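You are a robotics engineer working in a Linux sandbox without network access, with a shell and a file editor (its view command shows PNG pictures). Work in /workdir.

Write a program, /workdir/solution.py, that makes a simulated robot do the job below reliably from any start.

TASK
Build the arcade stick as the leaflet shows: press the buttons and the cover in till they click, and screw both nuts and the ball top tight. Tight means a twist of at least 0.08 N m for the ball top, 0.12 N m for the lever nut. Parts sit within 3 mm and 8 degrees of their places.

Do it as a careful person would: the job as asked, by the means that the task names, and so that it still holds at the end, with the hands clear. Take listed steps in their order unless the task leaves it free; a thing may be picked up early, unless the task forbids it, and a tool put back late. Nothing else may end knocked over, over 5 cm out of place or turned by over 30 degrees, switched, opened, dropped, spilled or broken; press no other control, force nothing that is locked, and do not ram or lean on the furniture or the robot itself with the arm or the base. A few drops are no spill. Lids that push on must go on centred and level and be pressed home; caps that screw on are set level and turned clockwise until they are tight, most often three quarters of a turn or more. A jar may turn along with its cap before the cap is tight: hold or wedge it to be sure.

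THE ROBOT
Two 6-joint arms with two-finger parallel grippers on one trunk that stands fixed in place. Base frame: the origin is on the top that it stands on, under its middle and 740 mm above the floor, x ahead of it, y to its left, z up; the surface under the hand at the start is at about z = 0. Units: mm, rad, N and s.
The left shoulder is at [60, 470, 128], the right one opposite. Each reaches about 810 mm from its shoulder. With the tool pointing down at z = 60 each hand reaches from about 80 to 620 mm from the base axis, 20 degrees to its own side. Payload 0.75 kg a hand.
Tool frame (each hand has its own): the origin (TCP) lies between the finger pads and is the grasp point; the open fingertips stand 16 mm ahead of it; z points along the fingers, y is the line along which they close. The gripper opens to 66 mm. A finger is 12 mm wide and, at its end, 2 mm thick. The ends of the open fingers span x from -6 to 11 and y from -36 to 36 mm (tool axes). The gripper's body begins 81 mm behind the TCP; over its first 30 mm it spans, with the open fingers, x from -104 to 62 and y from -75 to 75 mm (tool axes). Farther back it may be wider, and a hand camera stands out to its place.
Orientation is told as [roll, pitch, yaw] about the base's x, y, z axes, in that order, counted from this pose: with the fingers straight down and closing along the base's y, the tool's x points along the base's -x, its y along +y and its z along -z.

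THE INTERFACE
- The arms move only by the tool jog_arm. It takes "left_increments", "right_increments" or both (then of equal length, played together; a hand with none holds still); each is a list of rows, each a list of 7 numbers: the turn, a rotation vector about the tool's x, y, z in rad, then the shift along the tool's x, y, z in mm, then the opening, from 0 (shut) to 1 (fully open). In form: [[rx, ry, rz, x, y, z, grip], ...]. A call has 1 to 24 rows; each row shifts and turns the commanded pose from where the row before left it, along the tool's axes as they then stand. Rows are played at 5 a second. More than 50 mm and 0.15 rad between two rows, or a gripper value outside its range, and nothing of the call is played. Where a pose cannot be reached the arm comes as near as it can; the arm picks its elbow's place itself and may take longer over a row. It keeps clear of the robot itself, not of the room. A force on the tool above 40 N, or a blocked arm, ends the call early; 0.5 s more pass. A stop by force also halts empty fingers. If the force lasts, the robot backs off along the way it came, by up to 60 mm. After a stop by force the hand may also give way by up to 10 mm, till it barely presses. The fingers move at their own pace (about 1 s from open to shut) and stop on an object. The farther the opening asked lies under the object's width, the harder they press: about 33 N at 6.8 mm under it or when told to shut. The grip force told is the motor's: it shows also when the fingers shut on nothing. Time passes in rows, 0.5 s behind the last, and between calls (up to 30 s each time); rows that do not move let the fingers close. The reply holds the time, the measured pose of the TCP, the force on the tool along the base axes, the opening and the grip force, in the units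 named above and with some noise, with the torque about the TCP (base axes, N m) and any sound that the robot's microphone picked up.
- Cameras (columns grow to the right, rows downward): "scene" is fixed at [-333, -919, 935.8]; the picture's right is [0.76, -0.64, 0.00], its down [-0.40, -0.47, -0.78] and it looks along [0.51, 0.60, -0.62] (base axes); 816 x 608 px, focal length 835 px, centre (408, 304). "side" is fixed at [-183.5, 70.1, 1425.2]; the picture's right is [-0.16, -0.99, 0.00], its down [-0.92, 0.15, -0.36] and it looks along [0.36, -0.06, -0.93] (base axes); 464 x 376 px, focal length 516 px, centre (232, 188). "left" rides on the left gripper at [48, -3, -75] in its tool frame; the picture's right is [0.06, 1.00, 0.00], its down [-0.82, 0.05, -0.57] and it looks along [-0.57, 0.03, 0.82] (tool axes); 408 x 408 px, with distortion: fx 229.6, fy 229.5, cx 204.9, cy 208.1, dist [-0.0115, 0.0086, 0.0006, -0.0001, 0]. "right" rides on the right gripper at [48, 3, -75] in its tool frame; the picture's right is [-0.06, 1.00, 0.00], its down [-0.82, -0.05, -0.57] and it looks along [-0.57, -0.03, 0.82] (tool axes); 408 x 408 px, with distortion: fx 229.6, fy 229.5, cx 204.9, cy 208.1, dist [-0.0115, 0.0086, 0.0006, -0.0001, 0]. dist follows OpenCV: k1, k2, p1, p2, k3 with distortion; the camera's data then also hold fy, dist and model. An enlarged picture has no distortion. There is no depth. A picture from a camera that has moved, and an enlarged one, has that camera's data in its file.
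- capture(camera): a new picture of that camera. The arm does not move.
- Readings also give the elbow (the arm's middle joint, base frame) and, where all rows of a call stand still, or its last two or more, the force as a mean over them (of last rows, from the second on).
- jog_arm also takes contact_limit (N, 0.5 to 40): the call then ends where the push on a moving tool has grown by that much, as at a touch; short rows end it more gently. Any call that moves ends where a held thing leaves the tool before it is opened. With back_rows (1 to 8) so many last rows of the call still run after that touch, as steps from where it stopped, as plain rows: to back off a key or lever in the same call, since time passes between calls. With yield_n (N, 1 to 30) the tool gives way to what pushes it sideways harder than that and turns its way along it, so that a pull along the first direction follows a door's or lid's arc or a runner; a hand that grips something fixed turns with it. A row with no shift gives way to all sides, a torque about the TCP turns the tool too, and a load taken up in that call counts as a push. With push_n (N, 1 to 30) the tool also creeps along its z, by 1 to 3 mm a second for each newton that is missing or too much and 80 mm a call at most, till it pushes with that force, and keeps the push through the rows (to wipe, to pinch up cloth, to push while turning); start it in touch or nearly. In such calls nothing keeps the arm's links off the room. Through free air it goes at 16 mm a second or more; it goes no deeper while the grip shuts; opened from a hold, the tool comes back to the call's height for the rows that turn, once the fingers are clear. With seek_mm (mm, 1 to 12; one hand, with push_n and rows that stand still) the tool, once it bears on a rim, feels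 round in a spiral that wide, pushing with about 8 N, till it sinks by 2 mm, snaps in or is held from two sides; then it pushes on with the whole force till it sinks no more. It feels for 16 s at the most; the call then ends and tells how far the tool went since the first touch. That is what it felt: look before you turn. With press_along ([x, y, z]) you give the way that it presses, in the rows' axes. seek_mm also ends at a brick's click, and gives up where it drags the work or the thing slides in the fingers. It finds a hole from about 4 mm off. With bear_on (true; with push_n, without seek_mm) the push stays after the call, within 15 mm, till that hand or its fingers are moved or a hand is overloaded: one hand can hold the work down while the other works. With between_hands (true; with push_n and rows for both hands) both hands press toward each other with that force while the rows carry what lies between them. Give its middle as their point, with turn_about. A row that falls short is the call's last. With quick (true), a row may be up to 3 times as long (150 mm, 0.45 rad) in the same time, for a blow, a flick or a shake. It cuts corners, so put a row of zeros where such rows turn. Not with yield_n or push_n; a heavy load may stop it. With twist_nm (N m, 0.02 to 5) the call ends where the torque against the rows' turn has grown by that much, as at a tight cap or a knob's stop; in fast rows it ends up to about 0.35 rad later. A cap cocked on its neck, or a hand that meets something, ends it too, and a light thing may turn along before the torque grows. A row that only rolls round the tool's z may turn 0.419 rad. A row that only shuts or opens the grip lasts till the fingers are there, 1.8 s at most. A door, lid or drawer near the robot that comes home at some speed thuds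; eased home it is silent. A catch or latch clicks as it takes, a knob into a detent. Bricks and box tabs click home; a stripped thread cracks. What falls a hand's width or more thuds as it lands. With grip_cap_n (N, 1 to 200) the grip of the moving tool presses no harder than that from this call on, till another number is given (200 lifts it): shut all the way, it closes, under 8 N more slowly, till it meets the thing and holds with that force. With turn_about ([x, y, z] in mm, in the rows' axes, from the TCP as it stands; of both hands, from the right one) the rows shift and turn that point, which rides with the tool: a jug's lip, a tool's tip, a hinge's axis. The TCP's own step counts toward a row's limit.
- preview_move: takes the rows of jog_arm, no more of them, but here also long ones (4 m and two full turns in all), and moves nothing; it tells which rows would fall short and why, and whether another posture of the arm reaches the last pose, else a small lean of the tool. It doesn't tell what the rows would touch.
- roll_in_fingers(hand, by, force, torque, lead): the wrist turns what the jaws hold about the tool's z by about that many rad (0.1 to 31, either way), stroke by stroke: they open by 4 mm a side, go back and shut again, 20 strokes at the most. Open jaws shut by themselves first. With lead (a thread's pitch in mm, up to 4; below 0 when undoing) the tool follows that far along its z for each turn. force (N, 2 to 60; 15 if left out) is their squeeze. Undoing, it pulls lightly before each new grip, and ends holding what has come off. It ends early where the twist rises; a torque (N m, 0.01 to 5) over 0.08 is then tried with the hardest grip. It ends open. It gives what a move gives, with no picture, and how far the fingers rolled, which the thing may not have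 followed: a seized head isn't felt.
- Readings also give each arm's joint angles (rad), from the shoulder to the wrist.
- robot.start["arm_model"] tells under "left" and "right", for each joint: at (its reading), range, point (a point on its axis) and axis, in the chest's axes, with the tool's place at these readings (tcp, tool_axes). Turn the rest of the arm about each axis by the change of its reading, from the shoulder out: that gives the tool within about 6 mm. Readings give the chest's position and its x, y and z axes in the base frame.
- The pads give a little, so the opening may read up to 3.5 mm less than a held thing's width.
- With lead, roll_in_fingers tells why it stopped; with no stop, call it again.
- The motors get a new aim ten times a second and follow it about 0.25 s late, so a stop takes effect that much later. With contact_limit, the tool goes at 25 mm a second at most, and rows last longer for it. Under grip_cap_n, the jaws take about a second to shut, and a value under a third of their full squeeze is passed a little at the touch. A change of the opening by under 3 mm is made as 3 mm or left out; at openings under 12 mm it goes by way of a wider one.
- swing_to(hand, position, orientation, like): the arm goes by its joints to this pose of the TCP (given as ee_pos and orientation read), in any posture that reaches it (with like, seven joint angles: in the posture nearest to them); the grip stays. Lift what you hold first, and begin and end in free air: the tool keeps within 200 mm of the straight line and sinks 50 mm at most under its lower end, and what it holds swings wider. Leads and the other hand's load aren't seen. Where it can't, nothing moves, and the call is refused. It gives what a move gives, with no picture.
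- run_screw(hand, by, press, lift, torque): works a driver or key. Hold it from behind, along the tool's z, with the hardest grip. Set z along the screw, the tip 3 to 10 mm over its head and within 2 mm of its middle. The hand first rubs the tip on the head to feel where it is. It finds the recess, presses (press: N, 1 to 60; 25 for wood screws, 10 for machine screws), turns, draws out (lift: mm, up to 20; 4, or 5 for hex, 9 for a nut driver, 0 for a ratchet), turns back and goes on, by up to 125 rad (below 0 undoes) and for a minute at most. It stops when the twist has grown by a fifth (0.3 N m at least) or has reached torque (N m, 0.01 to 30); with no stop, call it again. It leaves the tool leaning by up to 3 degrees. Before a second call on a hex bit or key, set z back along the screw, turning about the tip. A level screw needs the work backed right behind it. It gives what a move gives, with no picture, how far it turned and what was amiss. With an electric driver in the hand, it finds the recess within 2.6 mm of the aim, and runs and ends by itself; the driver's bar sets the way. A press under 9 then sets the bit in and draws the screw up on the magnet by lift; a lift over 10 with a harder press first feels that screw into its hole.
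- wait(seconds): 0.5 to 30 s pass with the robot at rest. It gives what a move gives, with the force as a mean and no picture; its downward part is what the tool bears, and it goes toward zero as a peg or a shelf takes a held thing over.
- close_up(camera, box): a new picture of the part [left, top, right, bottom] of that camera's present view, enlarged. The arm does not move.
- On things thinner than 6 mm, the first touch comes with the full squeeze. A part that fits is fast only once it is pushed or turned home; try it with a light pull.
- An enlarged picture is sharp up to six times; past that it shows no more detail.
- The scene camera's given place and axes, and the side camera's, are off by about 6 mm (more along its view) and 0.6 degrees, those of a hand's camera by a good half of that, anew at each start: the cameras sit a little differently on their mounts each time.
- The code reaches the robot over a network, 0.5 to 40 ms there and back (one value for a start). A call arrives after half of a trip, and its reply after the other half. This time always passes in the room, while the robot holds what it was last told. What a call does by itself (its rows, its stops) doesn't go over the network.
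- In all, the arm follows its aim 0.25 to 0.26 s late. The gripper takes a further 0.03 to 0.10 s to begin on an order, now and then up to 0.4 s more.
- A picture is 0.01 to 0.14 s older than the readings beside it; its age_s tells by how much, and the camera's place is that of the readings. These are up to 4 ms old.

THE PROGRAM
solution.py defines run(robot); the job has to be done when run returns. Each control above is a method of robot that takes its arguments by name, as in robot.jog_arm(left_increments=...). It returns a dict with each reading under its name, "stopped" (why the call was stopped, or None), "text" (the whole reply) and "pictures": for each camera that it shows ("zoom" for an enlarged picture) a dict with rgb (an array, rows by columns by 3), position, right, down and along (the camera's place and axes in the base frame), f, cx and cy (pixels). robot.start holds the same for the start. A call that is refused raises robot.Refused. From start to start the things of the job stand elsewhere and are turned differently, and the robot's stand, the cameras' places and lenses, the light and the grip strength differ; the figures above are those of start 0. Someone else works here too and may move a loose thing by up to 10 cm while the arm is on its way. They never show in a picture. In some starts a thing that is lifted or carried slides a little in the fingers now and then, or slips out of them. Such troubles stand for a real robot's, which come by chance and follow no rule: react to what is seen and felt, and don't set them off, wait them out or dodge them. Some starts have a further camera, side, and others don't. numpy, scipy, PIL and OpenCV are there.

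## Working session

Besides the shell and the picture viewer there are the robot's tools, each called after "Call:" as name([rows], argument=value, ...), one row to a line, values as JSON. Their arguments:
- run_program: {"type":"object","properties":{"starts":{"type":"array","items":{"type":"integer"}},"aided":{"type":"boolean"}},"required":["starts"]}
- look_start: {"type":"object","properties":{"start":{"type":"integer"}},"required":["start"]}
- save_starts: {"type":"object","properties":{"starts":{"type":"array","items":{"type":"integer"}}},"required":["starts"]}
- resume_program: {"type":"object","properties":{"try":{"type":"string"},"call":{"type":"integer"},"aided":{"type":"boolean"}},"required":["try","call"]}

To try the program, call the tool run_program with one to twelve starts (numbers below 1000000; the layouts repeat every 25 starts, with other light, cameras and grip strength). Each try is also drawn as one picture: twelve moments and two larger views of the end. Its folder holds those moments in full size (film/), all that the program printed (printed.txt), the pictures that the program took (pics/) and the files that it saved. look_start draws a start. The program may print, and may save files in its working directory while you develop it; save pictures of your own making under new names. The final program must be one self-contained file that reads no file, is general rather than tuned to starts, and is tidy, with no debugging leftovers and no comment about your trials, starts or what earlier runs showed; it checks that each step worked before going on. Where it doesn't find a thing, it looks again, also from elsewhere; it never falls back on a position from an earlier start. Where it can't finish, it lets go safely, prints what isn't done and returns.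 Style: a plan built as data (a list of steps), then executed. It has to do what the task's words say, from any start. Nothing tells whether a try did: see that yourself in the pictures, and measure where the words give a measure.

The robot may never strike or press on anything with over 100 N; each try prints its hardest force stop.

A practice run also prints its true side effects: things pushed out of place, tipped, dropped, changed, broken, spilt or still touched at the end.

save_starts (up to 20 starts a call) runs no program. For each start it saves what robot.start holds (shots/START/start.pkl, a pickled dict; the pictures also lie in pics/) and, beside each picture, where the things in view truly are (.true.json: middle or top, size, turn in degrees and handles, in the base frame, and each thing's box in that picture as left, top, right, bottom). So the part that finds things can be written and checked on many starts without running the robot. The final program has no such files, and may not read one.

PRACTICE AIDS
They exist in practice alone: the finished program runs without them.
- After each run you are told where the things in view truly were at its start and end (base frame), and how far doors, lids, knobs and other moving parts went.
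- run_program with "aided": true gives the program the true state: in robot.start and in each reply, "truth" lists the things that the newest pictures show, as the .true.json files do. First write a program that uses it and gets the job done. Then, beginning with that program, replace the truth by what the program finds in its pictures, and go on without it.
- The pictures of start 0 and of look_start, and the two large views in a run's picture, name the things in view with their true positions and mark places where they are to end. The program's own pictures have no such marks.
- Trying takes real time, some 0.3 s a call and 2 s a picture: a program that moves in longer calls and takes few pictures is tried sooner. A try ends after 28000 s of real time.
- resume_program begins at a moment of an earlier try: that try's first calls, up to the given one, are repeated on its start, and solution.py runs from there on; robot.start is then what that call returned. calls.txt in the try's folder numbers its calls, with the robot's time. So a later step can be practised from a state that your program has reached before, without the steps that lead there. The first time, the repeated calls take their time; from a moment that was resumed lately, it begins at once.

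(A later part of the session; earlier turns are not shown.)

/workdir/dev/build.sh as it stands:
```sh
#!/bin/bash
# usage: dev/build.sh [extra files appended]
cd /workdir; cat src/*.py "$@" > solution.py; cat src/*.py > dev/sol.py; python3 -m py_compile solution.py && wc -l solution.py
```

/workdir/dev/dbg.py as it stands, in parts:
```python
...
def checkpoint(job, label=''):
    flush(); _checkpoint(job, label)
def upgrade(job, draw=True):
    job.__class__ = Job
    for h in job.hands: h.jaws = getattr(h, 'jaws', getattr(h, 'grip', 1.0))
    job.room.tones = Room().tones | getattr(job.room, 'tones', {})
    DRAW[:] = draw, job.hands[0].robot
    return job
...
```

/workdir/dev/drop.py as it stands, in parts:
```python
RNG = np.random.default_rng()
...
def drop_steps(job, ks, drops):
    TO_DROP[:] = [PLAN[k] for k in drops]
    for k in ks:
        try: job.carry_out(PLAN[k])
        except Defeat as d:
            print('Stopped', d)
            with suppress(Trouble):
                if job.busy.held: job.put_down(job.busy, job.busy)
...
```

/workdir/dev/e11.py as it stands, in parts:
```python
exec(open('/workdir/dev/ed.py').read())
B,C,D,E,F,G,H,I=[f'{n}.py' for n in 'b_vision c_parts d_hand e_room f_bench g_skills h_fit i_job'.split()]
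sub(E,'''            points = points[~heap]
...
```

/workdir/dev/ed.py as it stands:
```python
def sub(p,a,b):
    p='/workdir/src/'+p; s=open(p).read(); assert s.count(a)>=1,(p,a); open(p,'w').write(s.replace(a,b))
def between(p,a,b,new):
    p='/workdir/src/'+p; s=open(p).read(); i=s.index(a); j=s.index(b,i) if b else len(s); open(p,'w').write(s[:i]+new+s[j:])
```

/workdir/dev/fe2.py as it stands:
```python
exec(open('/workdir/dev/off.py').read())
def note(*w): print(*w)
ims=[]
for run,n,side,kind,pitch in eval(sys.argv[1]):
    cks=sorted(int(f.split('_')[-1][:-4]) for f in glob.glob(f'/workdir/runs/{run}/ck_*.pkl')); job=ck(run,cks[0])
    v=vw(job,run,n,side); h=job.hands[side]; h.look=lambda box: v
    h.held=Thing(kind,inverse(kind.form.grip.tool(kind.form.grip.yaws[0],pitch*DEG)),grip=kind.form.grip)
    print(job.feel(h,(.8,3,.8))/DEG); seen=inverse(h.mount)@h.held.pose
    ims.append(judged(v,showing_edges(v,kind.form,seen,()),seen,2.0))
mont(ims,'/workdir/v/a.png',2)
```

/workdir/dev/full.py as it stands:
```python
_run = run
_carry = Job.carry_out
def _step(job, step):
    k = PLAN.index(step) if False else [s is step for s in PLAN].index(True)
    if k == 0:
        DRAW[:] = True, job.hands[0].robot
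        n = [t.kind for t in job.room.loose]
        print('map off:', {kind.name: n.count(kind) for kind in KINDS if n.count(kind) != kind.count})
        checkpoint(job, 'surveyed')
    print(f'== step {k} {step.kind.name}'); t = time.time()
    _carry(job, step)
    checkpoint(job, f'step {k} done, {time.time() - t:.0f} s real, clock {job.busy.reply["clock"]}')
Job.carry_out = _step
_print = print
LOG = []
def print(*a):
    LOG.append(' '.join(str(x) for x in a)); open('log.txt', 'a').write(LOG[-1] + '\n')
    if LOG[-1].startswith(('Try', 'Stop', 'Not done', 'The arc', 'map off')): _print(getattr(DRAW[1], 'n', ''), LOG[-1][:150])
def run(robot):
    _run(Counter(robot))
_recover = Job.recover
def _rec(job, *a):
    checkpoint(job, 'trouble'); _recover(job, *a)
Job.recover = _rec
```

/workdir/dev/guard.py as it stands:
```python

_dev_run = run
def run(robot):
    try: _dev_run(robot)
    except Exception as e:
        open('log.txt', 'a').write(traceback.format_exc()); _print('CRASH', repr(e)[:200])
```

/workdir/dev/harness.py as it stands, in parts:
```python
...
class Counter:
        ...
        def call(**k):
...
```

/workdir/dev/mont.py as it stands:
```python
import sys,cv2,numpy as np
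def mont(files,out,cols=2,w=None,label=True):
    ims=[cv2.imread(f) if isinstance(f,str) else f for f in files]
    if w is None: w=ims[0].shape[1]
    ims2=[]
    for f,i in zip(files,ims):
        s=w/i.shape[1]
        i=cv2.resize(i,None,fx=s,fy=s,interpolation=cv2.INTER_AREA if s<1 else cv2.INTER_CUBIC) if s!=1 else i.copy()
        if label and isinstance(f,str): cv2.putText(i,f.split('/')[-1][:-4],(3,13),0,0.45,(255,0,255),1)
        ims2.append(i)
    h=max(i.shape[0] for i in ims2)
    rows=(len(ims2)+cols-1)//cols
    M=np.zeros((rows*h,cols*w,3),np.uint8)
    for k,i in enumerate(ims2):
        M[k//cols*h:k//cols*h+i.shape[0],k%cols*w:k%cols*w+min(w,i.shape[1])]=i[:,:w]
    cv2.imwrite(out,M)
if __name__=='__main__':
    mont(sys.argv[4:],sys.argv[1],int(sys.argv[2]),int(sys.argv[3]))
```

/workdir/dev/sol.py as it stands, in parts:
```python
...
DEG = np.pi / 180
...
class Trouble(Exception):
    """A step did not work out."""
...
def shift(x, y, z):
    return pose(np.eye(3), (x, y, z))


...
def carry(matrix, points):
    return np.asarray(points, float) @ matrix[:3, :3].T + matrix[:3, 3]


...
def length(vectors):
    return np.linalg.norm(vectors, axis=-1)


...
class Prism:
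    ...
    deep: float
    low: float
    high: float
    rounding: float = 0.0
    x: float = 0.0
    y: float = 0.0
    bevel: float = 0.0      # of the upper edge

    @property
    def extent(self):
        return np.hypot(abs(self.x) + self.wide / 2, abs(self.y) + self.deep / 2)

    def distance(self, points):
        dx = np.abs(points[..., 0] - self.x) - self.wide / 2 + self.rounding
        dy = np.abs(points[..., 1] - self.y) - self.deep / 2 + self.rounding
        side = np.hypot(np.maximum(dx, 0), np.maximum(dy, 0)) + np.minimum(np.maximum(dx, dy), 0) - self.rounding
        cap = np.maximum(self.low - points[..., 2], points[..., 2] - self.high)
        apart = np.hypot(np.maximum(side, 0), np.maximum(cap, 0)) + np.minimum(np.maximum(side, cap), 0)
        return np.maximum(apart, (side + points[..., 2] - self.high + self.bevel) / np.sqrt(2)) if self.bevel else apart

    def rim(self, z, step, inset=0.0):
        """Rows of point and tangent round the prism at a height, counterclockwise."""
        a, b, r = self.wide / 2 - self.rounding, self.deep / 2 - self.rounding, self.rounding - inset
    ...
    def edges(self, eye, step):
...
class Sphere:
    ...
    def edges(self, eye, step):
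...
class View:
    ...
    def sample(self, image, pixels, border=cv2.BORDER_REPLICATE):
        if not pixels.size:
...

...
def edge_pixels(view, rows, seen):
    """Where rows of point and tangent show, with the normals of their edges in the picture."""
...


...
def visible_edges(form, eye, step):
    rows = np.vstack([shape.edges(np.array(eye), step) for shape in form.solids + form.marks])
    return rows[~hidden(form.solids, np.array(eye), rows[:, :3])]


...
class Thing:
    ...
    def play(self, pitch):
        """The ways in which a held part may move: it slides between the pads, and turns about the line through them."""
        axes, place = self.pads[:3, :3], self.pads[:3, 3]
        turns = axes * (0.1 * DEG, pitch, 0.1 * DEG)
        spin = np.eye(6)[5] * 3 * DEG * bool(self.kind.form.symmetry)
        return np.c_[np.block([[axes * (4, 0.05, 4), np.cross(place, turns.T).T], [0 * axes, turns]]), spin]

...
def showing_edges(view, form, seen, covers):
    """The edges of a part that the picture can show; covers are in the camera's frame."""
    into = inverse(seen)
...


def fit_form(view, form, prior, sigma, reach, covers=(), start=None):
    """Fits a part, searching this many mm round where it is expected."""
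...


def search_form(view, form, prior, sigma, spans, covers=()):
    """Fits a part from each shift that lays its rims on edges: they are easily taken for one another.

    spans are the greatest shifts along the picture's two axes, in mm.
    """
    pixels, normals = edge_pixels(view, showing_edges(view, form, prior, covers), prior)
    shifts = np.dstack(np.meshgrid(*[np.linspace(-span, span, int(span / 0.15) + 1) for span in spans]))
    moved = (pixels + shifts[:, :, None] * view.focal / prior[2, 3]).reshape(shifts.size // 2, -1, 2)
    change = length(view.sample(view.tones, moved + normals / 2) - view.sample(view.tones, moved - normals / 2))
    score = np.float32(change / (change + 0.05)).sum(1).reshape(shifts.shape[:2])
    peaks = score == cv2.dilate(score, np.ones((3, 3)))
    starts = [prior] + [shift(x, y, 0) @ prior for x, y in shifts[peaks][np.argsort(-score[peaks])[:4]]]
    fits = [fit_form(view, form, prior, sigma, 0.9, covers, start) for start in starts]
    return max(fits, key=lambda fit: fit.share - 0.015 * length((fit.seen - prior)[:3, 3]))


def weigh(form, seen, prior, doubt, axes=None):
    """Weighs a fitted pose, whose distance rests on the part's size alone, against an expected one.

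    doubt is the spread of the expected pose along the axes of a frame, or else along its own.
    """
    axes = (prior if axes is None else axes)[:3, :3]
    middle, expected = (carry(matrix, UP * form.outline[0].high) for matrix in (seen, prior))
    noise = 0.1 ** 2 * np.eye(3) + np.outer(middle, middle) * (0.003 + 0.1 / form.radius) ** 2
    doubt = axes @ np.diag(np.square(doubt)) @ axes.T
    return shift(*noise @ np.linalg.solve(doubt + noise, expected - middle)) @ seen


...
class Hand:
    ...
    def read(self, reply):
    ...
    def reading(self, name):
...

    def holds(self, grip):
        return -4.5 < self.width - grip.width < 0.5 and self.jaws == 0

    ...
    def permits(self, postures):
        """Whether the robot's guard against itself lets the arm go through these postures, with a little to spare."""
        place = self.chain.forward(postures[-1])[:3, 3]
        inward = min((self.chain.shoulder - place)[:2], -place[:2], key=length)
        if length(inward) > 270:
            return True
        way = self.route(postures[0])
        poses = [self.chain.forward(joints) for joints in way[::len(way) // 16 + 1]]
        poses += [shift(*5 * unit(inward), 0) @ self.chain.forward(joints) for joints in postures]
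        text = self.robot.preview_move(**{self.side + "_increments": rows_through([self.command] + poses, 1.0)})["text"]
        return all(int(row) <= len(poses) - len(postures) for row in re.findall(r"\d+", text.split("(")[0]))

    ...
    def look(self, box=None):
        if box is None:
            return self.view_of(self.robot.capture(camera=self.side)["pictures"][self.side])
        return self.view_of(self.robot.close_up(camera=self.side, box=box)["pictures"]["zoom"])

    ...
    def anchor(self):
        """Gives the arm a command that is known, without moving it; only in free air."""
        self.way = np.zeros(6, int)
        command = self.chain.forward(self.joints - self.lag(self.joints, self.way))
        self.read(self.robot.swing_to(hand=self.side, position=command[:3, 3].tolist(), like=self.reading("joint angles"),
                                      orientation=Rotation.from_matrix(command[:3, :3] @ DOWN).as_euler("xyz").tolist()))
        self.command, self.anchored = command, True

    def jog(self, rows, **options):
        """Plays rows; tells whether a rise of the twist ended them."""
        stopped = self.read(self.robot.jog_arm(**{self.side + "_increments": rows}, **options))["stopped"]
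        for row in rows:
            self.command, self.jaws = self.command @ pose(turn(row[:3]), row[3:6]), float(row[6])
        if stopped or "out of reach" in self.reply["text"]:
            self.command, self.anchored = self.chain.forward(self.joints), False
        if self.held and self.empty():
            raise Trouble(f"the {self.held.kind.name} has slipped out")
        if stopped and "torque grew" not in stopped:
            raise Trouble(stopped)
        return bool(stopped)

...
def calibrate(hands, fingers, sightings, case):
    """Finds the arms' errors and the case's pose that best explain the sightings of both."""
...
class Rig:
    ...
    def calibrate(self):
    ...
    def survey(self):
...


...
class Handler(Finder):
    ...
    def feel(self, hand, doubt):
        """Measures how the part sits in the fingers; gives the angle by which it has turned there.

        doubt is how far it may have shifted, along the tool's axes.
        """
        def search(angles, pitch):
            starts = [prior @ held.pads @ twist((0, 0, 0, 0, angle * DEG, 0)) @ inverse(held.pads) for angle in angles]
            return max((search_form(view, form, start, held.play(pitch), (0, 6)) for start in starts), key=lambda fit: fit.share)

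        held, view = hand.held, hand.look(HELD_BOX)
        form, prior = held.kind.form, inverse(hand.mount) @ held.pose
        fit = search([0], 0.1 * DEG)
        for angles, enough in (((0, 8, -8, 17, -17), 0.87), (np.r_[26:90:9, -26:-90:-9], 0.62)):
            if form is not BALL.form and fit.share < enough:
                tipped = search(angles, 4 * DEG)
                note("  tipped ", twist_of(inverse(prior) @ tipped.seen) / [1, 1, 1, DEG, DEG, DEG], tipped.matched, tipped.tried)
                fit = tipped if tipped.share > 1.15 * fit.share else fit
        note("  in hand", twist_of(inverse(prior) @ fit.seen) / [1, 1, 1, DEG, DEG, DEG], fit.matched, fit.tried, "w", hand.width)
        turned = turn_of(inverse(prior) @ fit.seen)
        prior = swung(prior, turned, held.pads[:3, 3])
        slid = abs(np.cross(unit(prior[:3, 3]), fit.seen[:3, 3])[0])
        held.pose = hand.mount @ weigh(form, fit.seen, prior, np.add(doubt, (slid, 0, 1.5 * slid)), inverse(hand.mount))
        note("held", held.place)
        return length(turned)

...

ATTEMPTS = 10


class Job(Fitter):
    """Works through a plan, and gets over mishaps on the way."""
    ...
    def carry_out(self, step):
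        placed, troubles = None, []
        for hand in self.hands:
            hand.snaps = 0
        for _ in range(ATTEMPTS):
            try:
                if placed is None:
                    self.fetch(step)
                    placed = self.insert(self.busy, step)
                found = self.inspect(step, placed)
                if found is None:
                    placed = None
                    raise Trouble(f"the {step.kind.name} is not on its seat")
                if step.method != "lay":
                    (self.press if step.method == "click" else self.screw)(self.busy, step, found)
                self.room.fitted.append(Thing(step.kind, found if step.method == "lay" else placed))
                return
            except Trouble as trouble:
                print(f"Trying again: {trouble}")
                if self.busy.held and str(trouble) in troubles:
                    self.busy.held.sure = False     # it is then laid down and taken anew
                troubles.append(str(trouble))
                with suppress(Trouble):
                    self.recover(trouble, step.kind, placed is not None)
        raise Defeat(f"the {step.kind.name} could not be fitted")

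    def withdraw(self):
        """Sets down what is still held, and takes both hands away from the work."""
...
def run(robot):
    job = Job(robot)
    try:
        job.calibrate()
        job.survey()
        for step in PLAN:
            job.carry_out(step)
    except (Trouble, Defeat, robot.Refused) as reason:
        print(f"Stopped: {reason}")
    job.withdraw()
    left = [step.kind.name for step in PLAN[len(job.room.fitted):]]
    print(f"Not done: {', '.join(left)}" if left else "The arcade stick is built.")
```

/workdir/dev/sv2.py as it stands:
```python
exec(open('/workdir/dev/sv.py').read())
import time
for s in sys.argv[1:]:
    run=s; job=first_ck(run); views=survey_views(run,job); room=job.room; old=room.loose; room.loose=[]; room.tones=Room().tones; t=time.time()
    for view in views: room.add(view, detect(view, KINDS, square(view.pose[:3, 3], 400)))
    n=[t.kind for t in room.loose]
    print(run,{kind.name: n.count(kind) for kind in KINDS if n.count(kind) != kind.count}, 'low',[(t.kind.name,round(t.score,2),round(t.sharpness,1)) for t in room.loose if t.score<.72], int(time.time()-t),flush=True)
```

View /workdir/v/a.png

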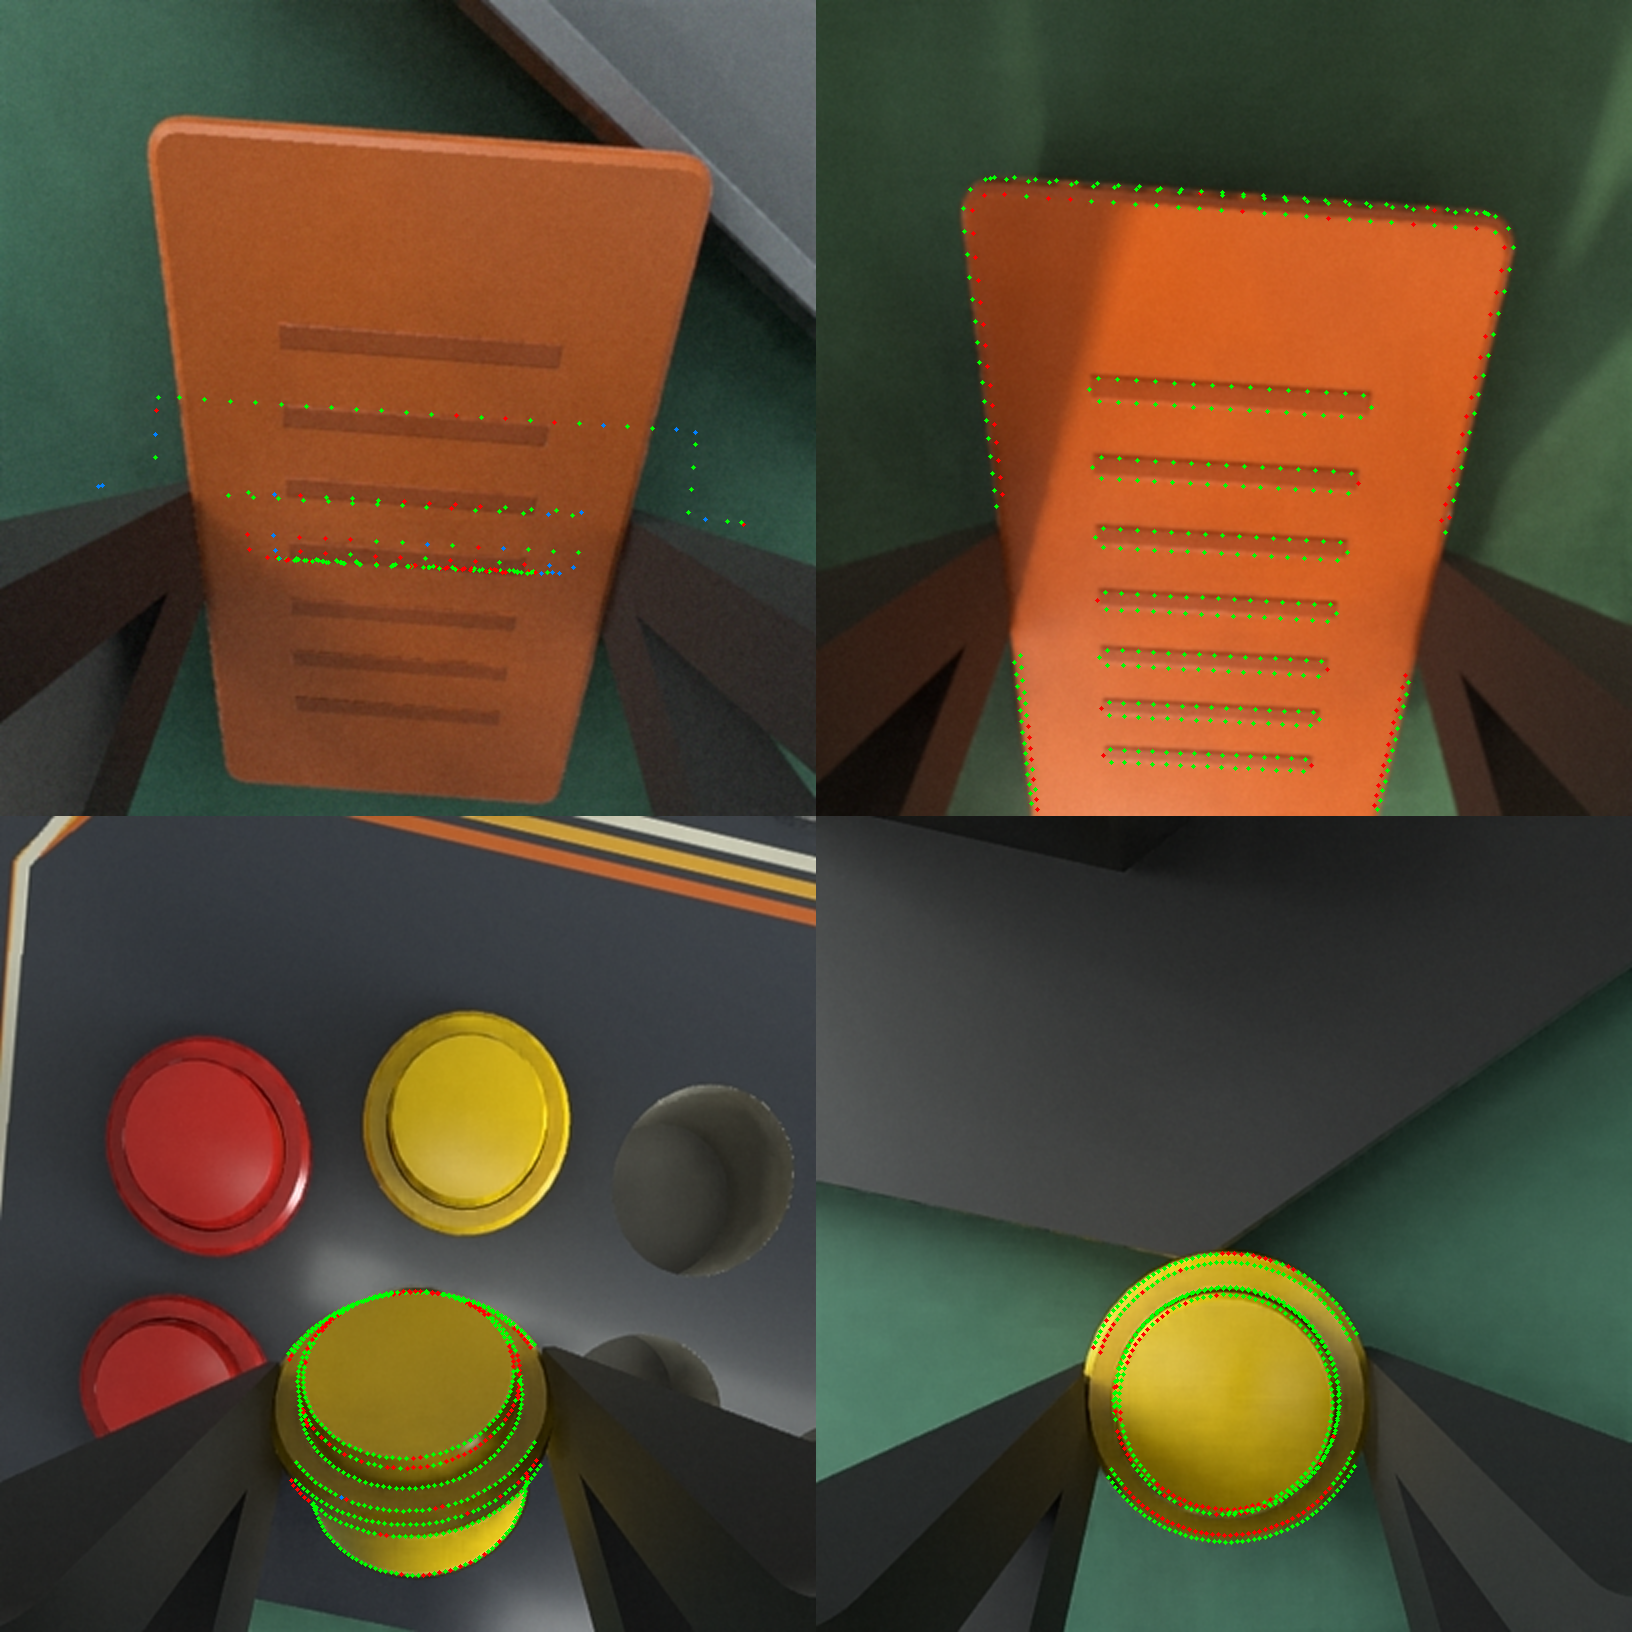

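```bash
cd /workdir; cat > dev/e12.py <<'EOF'
exec(open('/workdir/dev/ed.py').read())
B,C,D,E,F,G,H,I=[f'{n}.py' for n in 'b_vision c_parts d_hand e_room f_bench g_skills h_fit i_job'.split()]
sub(C,'''    rows = np.vstack([shape.edges(np.array(eye), step) for shape in form.solids + form.marks])
''','''    marks = [mark for mark in form.marks if abs(eye[2] - mark.high) > 0.25 * length(eye)]
    rows = np.vstack([shape.edges(np.array(eye), step) for shape in form.solids + marks])
''')
sub(G,'held.play(pitch), (0, 6))','held.play(pitch), (0, 10))')
sub(G,'''        for angles, enough in (((0, 8, -8, 17, -17), 0.87), (np.r_[26:90:9, -26:-90:-9], 0.62)):''','''        for angles, enough, gain in (((0, 8, -8, 17, -17), 0.87, 1.15), (np.r_[26:90:9, -26:-90:-9], 0.62, 1.25)):''')
sub(G,'tipped.share > 1.15 * fit.share','tipped.share > gain * fit.share')
EOF
python3 dev/e12.py; dev/build.sh;  python3 dev/fe2.py "[('041_start118',115,0,COVER,0),('041_start118',163,0,COVER,0),('041_start135',345,1,YELLOW,-22),('041_start135',341,1,YELLOW,-22)]"; python3 dev/mont.py v/b.png 2 600 runs/041_start118/o0108.jpg runs/041_start118/o0110.jpg; python3 -c "
import cv2,numpy as np
a=cv2.imread('v/a.png');b=cv2.imread('v/b.png');a=cv2.resize(a[:816],(1200,600));cv2.imwrite('v/a.png',np.vstack([a,b]))"
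```

```text
2539 solution.py
  tipped  [ 0.18  0.01  1.69  0.03  0.2  -0.24] 284 482
  tipped  [-10.53   0.     5.41   1.31  80.12   1.54] 100 163
  in hand [ 0.22  0.01  1.62  0.03  0.01 -0.22] 280 482 w 48.7
held [ 3.15  0.01 18.95]
0.2237016256302404
  tipped  [ 1.43  0.01  1.79  0.01 -3.74  0.17] 329 470
  in hand [ 1.43  0.01  1.79  0.01 -3.74  0.17] 329 470 w 48.7
held [ 1.96  0.01 18.73]
3.7441216407568456
  tipped  [  2.36   0.    -0.48  -0.   -11.07  -0.  ] 207 517
  tipped  [ 11.77  -0.07   4.68   0.01 -42.92   0.  ] 480 609
  in hand [ 11.77  -0.07   4.68   0.01 -42.92   0.  ] 480 609 w 31.9
held [-13.25  -0.07  20.27]
42.92092829492034
  tipped  [ 0.22 -0.    0.16 -0.01 -4.6  -0.  ] 399 516
  in hand [-1.25 -0.02  0.55 -0.01 -0.01  0.  ] 406 516 w 31.9
held [-2.77 -0.02 29.07]
0.016211067593330616
```

View /workdir/v/a.png

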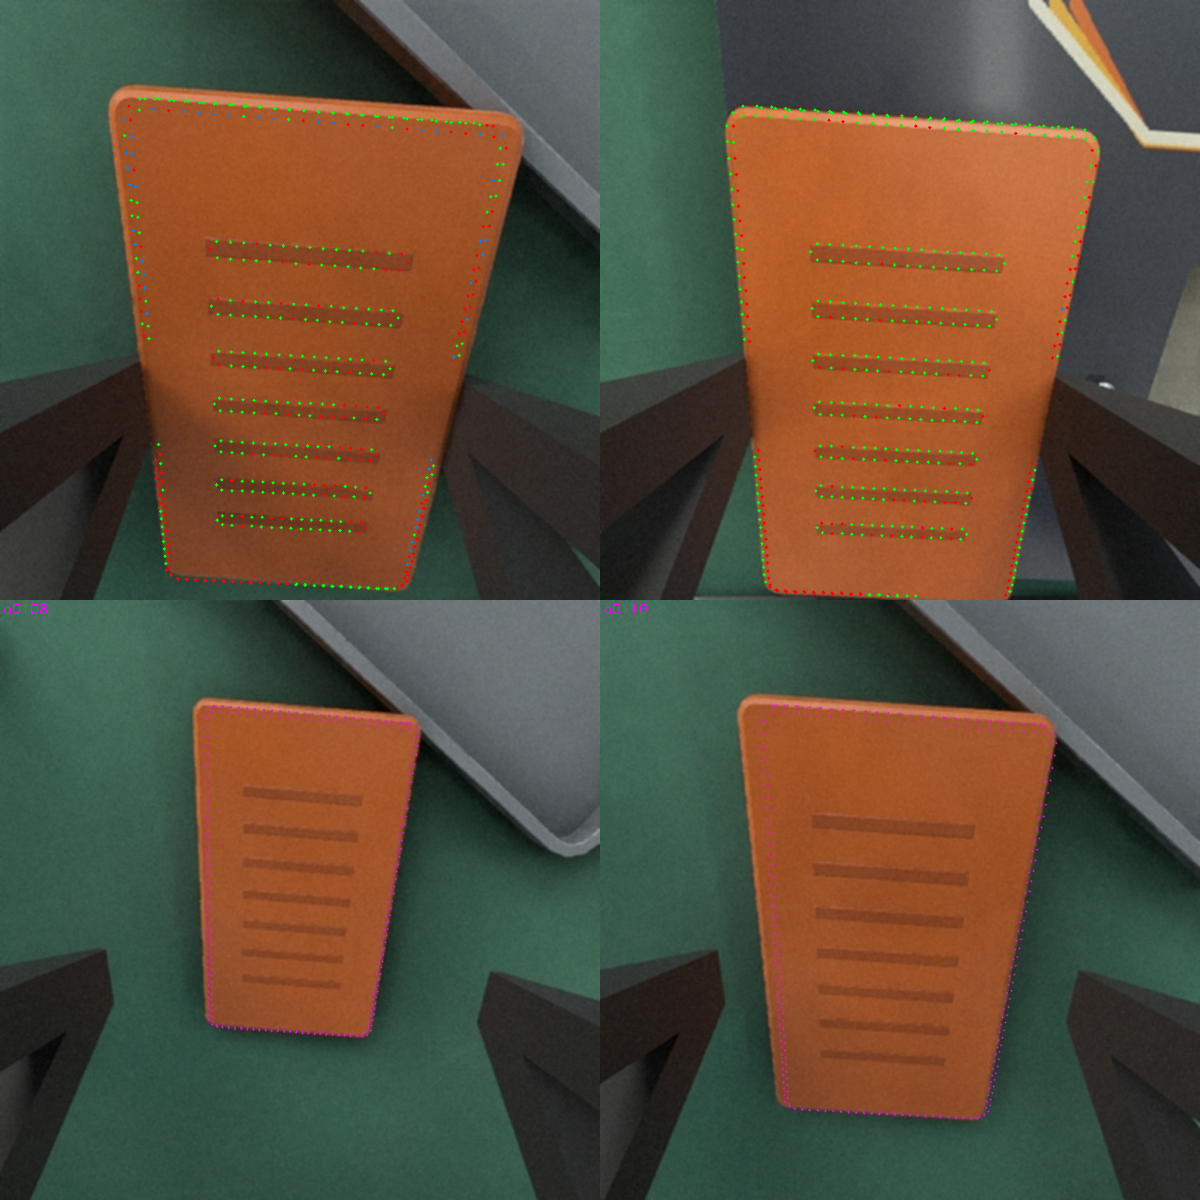

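```bash
cd /workdir; cat > dev/e13.py <<'EOF'
exec(open('/workdir/dev/ed.py').read())
B,C,D,E,F,G,H,I=[f'{n}.py' for n in 'b_vision c_parts d_hand e_room f_bench g_skills h_fit i_job'.split()]
between(C,'''    spans are the greatest shifts''','''def weigh(''','''    spans are the greatest shifts along the picture's two axes, in mm; a large part is also tried nearer and farther.
    """
    rows, sight = showing_edges(view, form, prior, covers), carry(prior, form.middle)
    shifts = np.dstack(np.meshgrid(*[np.linspace(-span, span, int(span / 0.15) + 1) for span in spans]))
    step, found = 0.6 / form.radius, []
    count = int(6 / (step * length(sight))) * (form.radius > 30)
    for start in (shift(*k * step * sight) @ prior for k in range(-count, count + 1)):
        pixels, normals = edge_pixels(view, rows, start)
        moved = (pixels + shifts[:, :, None] * view.focal / start[2, 3]).reshape(shifts.size // 2, -1, 2)
        change = length(view.sample(view.tones, moved + normals / 2) - view.sample(view.tones, moved - normals / 2))
        score = np.float32(change / (change + 0.05)).sum(1).reshape(shifts.shape[:2])
        peaks = score == cv2.dilate(score, np.ones((3, 3)))
        found += [(value, shift(x, y, 0) @ start) for value, (x, y) in zip(score[peaks], shifts[peaks])]
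    starts = [prior] + [start for _, start in sorted(found, key=lambda entry: -entry[0])[:4]]
    fits = [fit_form(view, form, prior, sigma, 0.9, covers, start) for start in starts]
    return max(fits, key=lambda fit: fit.share - 0.015 * length((fit.seen - prior)[:3, 3]))


''')
EOF
python3 dev/e13.py; dev/build.sh; time python3 dev/fe2.py "[('041_start118',115,0,COVER,0),('041_start118',163,0,COVER,0)]"; (timeout 500 python3 dev/fe.py 041_start114 041_start112 041_start113 041_start115 | grep "cover\|board" > v/1.txt 2>&1 &  timeout 500 python3 dev/fe.py 041_start116 041_start118 041_start119 041_start117 | grep "cover\|board" > v/2.txt 2>&1; wait); cat v/1.txt v/2.txt
```

```text
2544 solution.py
  tipped  [-1.58  0.04  5.05  0.04  2.95 -0.07] 308 482
  in hand [-1.58  0.04  5.05  0.04  2.95 -0.07] 308 482 w 48.7
held [ 4.87  0.05 15.69]
2.948272170035377
  tipped  [ 1.43  0.01  1.79  0.01 -3.74  0.17] 329 470
  in hand [ 1.43  0.01  1.79  0.01 -3.74  0.17] 329 470 w 48.7
held [ 1.96  0.01 18.73]
3.7441216407568456
114 113 cover old 0.65 new 0.84 turn 0.1 [-0.12  0.12  2.28] 1 0.7s
114 117 cover old 0.65 new 0.75 turn 0.1 [-0.11  0.03  2.17] 1 0.5s
114 130 cover old 0.65 new 0.71 turn 0.1 [-0.09  0.19  1.52] 1 0.5s
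114 137 cover old 0.63 new 0.71 turn 0.1 [-0.06  0.21  1.51] 1 0.6s
118 115 cover old 0.65 new 0.64 turn 2.9 [ 1.65 -1.82 -3.39] 1 0.8s
118 119 cover old 0.60 new 0.72 turn 0.2 [ 1.77 -1.86 -3.34] 1 0.7s
118 156 cover old 0.67 new 0.66 turn 0.2 [0.06 0.14 1.02] 1 0.6s
118 163 cover old 0.63 new 0.76 turn 4.0 [-0.49 -0.25  2.36] 1 0.6s
118 174 cover old 0.63 new 0.76 turn 0.0 [-0.6  -0.33  2.57] 1 0.6s
118 181 cover old 0.68 new 0.79 turn 3.6 [-0.14  0.07  2.76] 1 0.6s
118 188 cover old 0.61 new 0.77 turn 3.4 [-0.65 -0.2   2.67] 1 0.6s
118 195 cover old 0.61 new 0.75 turn 0.0 [-0.67  0.36  2.69] 1 0.6s
118 204 cover old 0.60 new 0.75 turn 0.1 [-0.67  0.4   2.65] 1 0.5s
real	0m2.129s
user	0m2.236s
sys	0m0.057s
```

View /workdir/v/a.png

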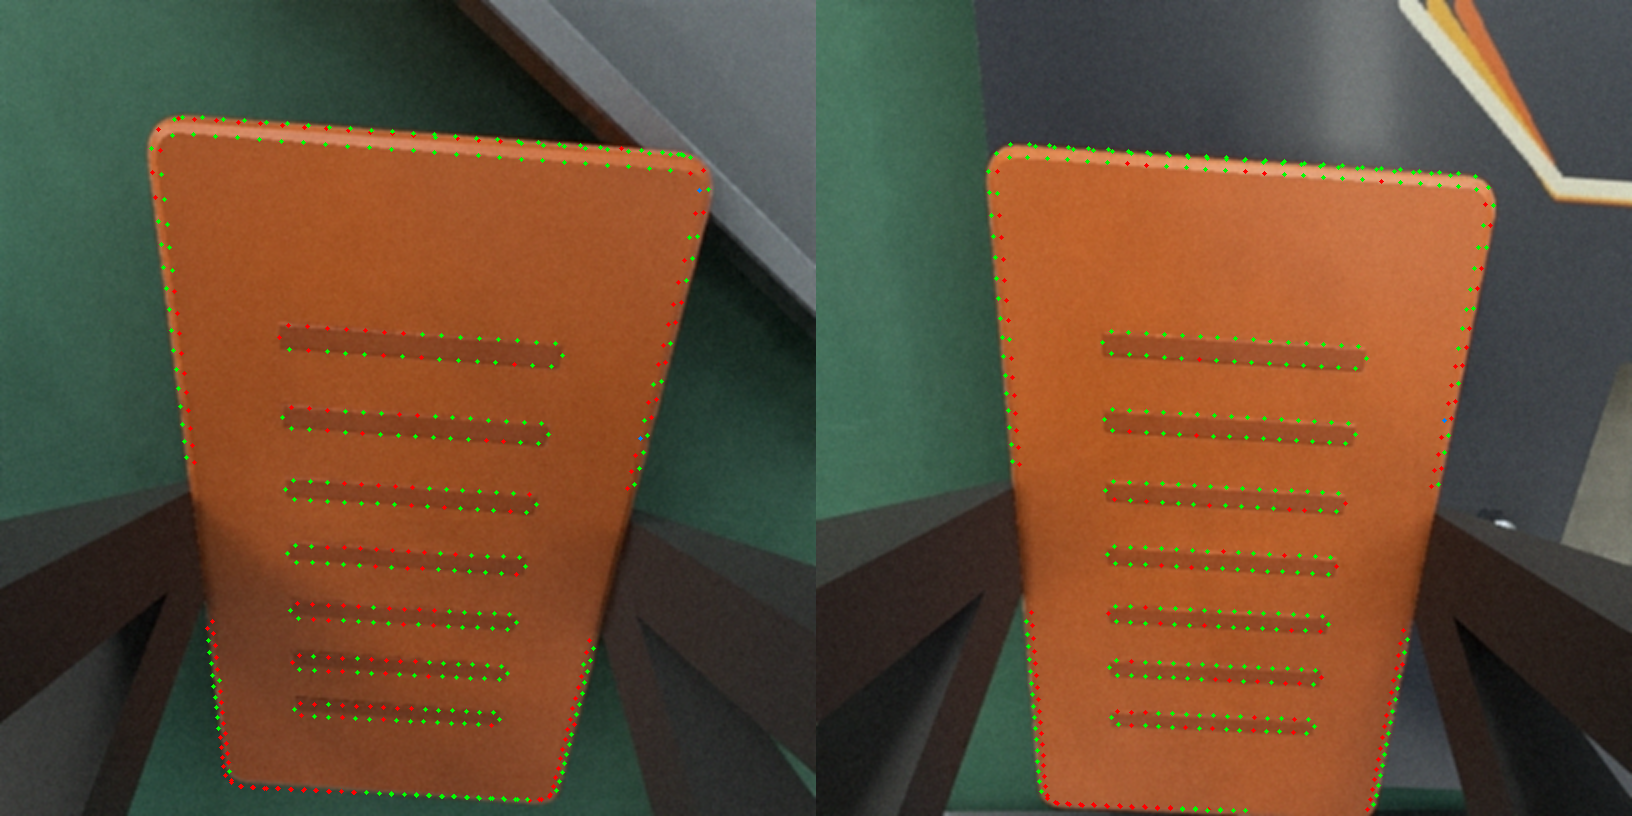

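```bash
cd /workdir; cat > dev/e14.py <<'EOF'
exec(open('/workdir/dev/ed.py').read())
B,C,D,E,F,G,H,I=[f'{n}.py' for n in 'b_vision c_parts d_hand e_room f_bench g_skills h_fit i_job'.split()]
sub(C,'''        turns = axes * (0.1 * DEG, pitch, 0.1 * DEG)''','''        turns = axes * (pitch / 3, pitch, 0.1 * DEG)''')
sub(C,'''    @property
    def cell(self):''','''    @property
    def large(self):
        """Whether a picture tells its distance and its tilt well."""
        return self.radius > 30

    @property
    def cell(self):''')
sub(C,'* (form.radius > 30)','* form.large')
sub(G,'''        for angles, enough, gain in (((0, 8, -8, 17, -17), 0.87, 1.15), (np.r_[26:90:9, -26:-90:-9], 0.62, 1.25)):
''','''        stages = ((0, 8, -8, 17, -17), 1.0, 1.03 if form.large else 1.15), (np.r_[26:90:9, -26:-90:-9], 0.62, 1.25)
        for angles, enough, gain in stages:
''')
EOF
python3 dev/e14.py; dev/build.sh; (timeout 500 python3 dev/fe.py 041_start114 041_start112 041_start113 | grep -v "turn 0.[01]" > v/1.txt 2>&1 &  timeout 500 python3 dev/fe.py 041_start118 041_start119 041_start117 | grep -v "turn 0.[01]" > v/2.txt 2>&1; wait); cat v/1.txt v/2.txt
```

```text
2550 solution.py
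114 130 cover old 0.65 new 0.80 turn 1.8 [-0.46  0.16  1.54] 1 0.5s
113 651 sleeve old 0.82 new 0.77 turn 1.1 [-0.53  0.03  0.93] 1 0.3s
118 115 cover old 0.65 new 0.78 turn 3.8 [ 1.65 -1.53 -3.02] 1 0.8s
118 119 cover old 0.60 new 0.76 turn 0.2 [ 1.74 -1.6  -3.23] 1 0.6s
118 152 cover old 0.74 new 0.85 turn 1.1 [-0.16 -0.14  0.52] 1 0.6s
118 156 cover old 0.67 new 0.77 turn 1.6 [-0.27  0.18  1.36] 1 0.7s
118 163 cover old 0.63 new 0.76 turn 1.9 [-0.53 -0.26  2.49] 1 0.7s
118 181 cover old 0.68 new 0.81 turn 3.5 [-0.15  0.09  2.77] 1 0.7s
118 188 cover old 0.61 new 0.77 turn 3.5 [-0.65 -0.21  2.69] 1 0.8s
118 226 cover old 0.75 new 0.77 turn 1.0 [-0.07 -0.01  0.34] 1 0.8s
118 494 yellow button old 0.72 new 0.70 turn 4.9 [-0.16 -0.15 -0.01] 1 0.6s
```

```bash
cd /workdir; cat > dev/e15.py <<'EOF'
exec(open('/workdir/dev/ed.py').read())
A,B,C,D,E,F,G,H,I=[f'{n}.py' for n in 'a_geometry b_vision c_parts d_hand e_room f_bench g_skills h_fit i_job'.split()]
sub(I,'''ATTEMPTS = 10
''','''ATTEMPTS = 10
SETBACKS = Trouble, ValueError, cv2.error   # the last two: a picture or a posture that leaves nothing to work on
''')
sub(I,'with suppress(Trouble):','with suppress(*SETBACKS):')
sub(I,'except Trouble as trouble:','except SETBACKS as trouble:')
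sub(I,'except (Trouble, Defeat, robot.Refused) as reason:','except (*SETBACKS, Defeat) as reason:')
sub(D,'''    def holds(self, grip):''','''    def call(self, control, **arguments):
        try:
            return getattr(self.robot, control)(**arguments)
        except self.robot.Refused as reason:
            raise Trouble(f"{control} was refused: {reason}") from None

    def holds(self, grip):''')
sub(D,'self.robot.preview_move(**{','self.call("preview_move", **{')
sub(D,'self.robot.capture(camera','self.call("capture", camera')
sub(D,'self.robot.close_up(camera','self.call("close_up", camera')
sub(D,'''self.robot.swing_to(hand=self.side, position=command[:3, 3].tolist(), like=self.reading("joint angles"),
                                      orientation''','''self.call("swing_to", hand=self.side, position=command[:3, 3].tolist(), like=self.reading("joint angles"),
                            orientation''')
sub(D,'self.robot.jog_arm(**{','self.call("jog_arm", **{')
EOF
python3 dev/e15.py; cat >> dev/dbg.py <<'EOF'
class suppress:
    def __init__(self, *k): self.k = k
    def __enter__(self): pass
    def __exit__(self, t, e, tb):
        if t and issubclass(t, self.k):
            print('suppressed', repr(e)[:100] if issubclass(t, Trouble) else 'ODD ' + ''.join(traceback.format_exception(e))); return True
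EOF
sed -i "s/^    checkpoint(job, 'trouble'); _recover(job, \*a)/    if not isinstance(a[0], Trouble): print('ODD', ''.join(traceback.format_exception(a[0])))\n    checkpoint(job, 'trouble'); _recover(job, *a)/" dev/full.py
cat > dev/r2.py <<'EOF'

def run(robot):
    job = Job(Counter(robot)); job.calibrate(); job.survey(); upgrade(job); checkpoint(job, 'surveyed')
    ks = [0, 1, 2, int(RNG.choice([5, 7])), int(RNG.choice([9, 11]))] if RNG.random() < 0.2 else [13, 14, 16, 17, 18]
    drop_steps(job, ks, ks)
    job.withdraw()
EOF
dev/build.sh; ls -d runs/04* | tr '\n' ' '; (timeout 500 python3 dev/sv2.py 041_start11{2,3,4,5,6,7} > v/1.txt 2>&1 &  timeout 500 python3 dev/sv2.py 041_start1{18,19,20,21,26,35} > v/2.txt 2>&1; wait); cat v/1.txt v/2.txt; sed -n 1,40p dev/drop.py | tail -8
```

```text
2557 solution.py
runs/040_start100 runs/040_start101 runs/040_start102 runs/040_start103 runs/040_start104 runs/040_start105 runs/040_start106 runs/040_start107 runs/040_start108 runs/040_start109 runs/040_start110 runs/040_start111 runs/041_start112 runs/041_start113 runs/041_start114 runs/041_start115 runs/041_start116 runs/041_start117 runs/041_start118 runs/041_start119 runs/041_start120 runs/041_start121 runs/041_start126 runs/041_start135 041_start112 {} low [] 30
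041_start113 {'red button': 3, 'ball top': 0} low [] 29
041_start114 {} low [('dust disc', 0.71, np.float64(0.6))] 32
041_start115 {} low [] 30
041_start116 {} low [('white button', 0.71, np.float64(1.3))] 30
041_start117 {} low [] 28
041_start118 {} low [] 33
041_start119 {} low [] 29
041_start120 {} low [] 31
041_start121 {} low [] 30
041_start126 {} low [('white button', 0.71, np.float64(1.3))] 31
041_start135 {} low [('lever unit', 0.72, np.float64(1.3))] 25
            print('Stopped', d)
            with suppress(Trouble):
                if job.busy.held: job.put_down(job.busy, job.busy)
_choices = Fitter.choices
def _only_last(job, step):
    last = job.room.parts(step.kind)[-1]
    return (g for g in _choices(job, step) if g.thing is last or step in TO_DROP)
Fitter.choices = _only_last
```

```bash
cd /workdir; dev/build.sh dev/harness.py dev/dbg.py dev/full.py dev/drop.py dev/r2.py dev/guard.py; cp -r src bak/src_run042
```

```text
2732 solution.py
```

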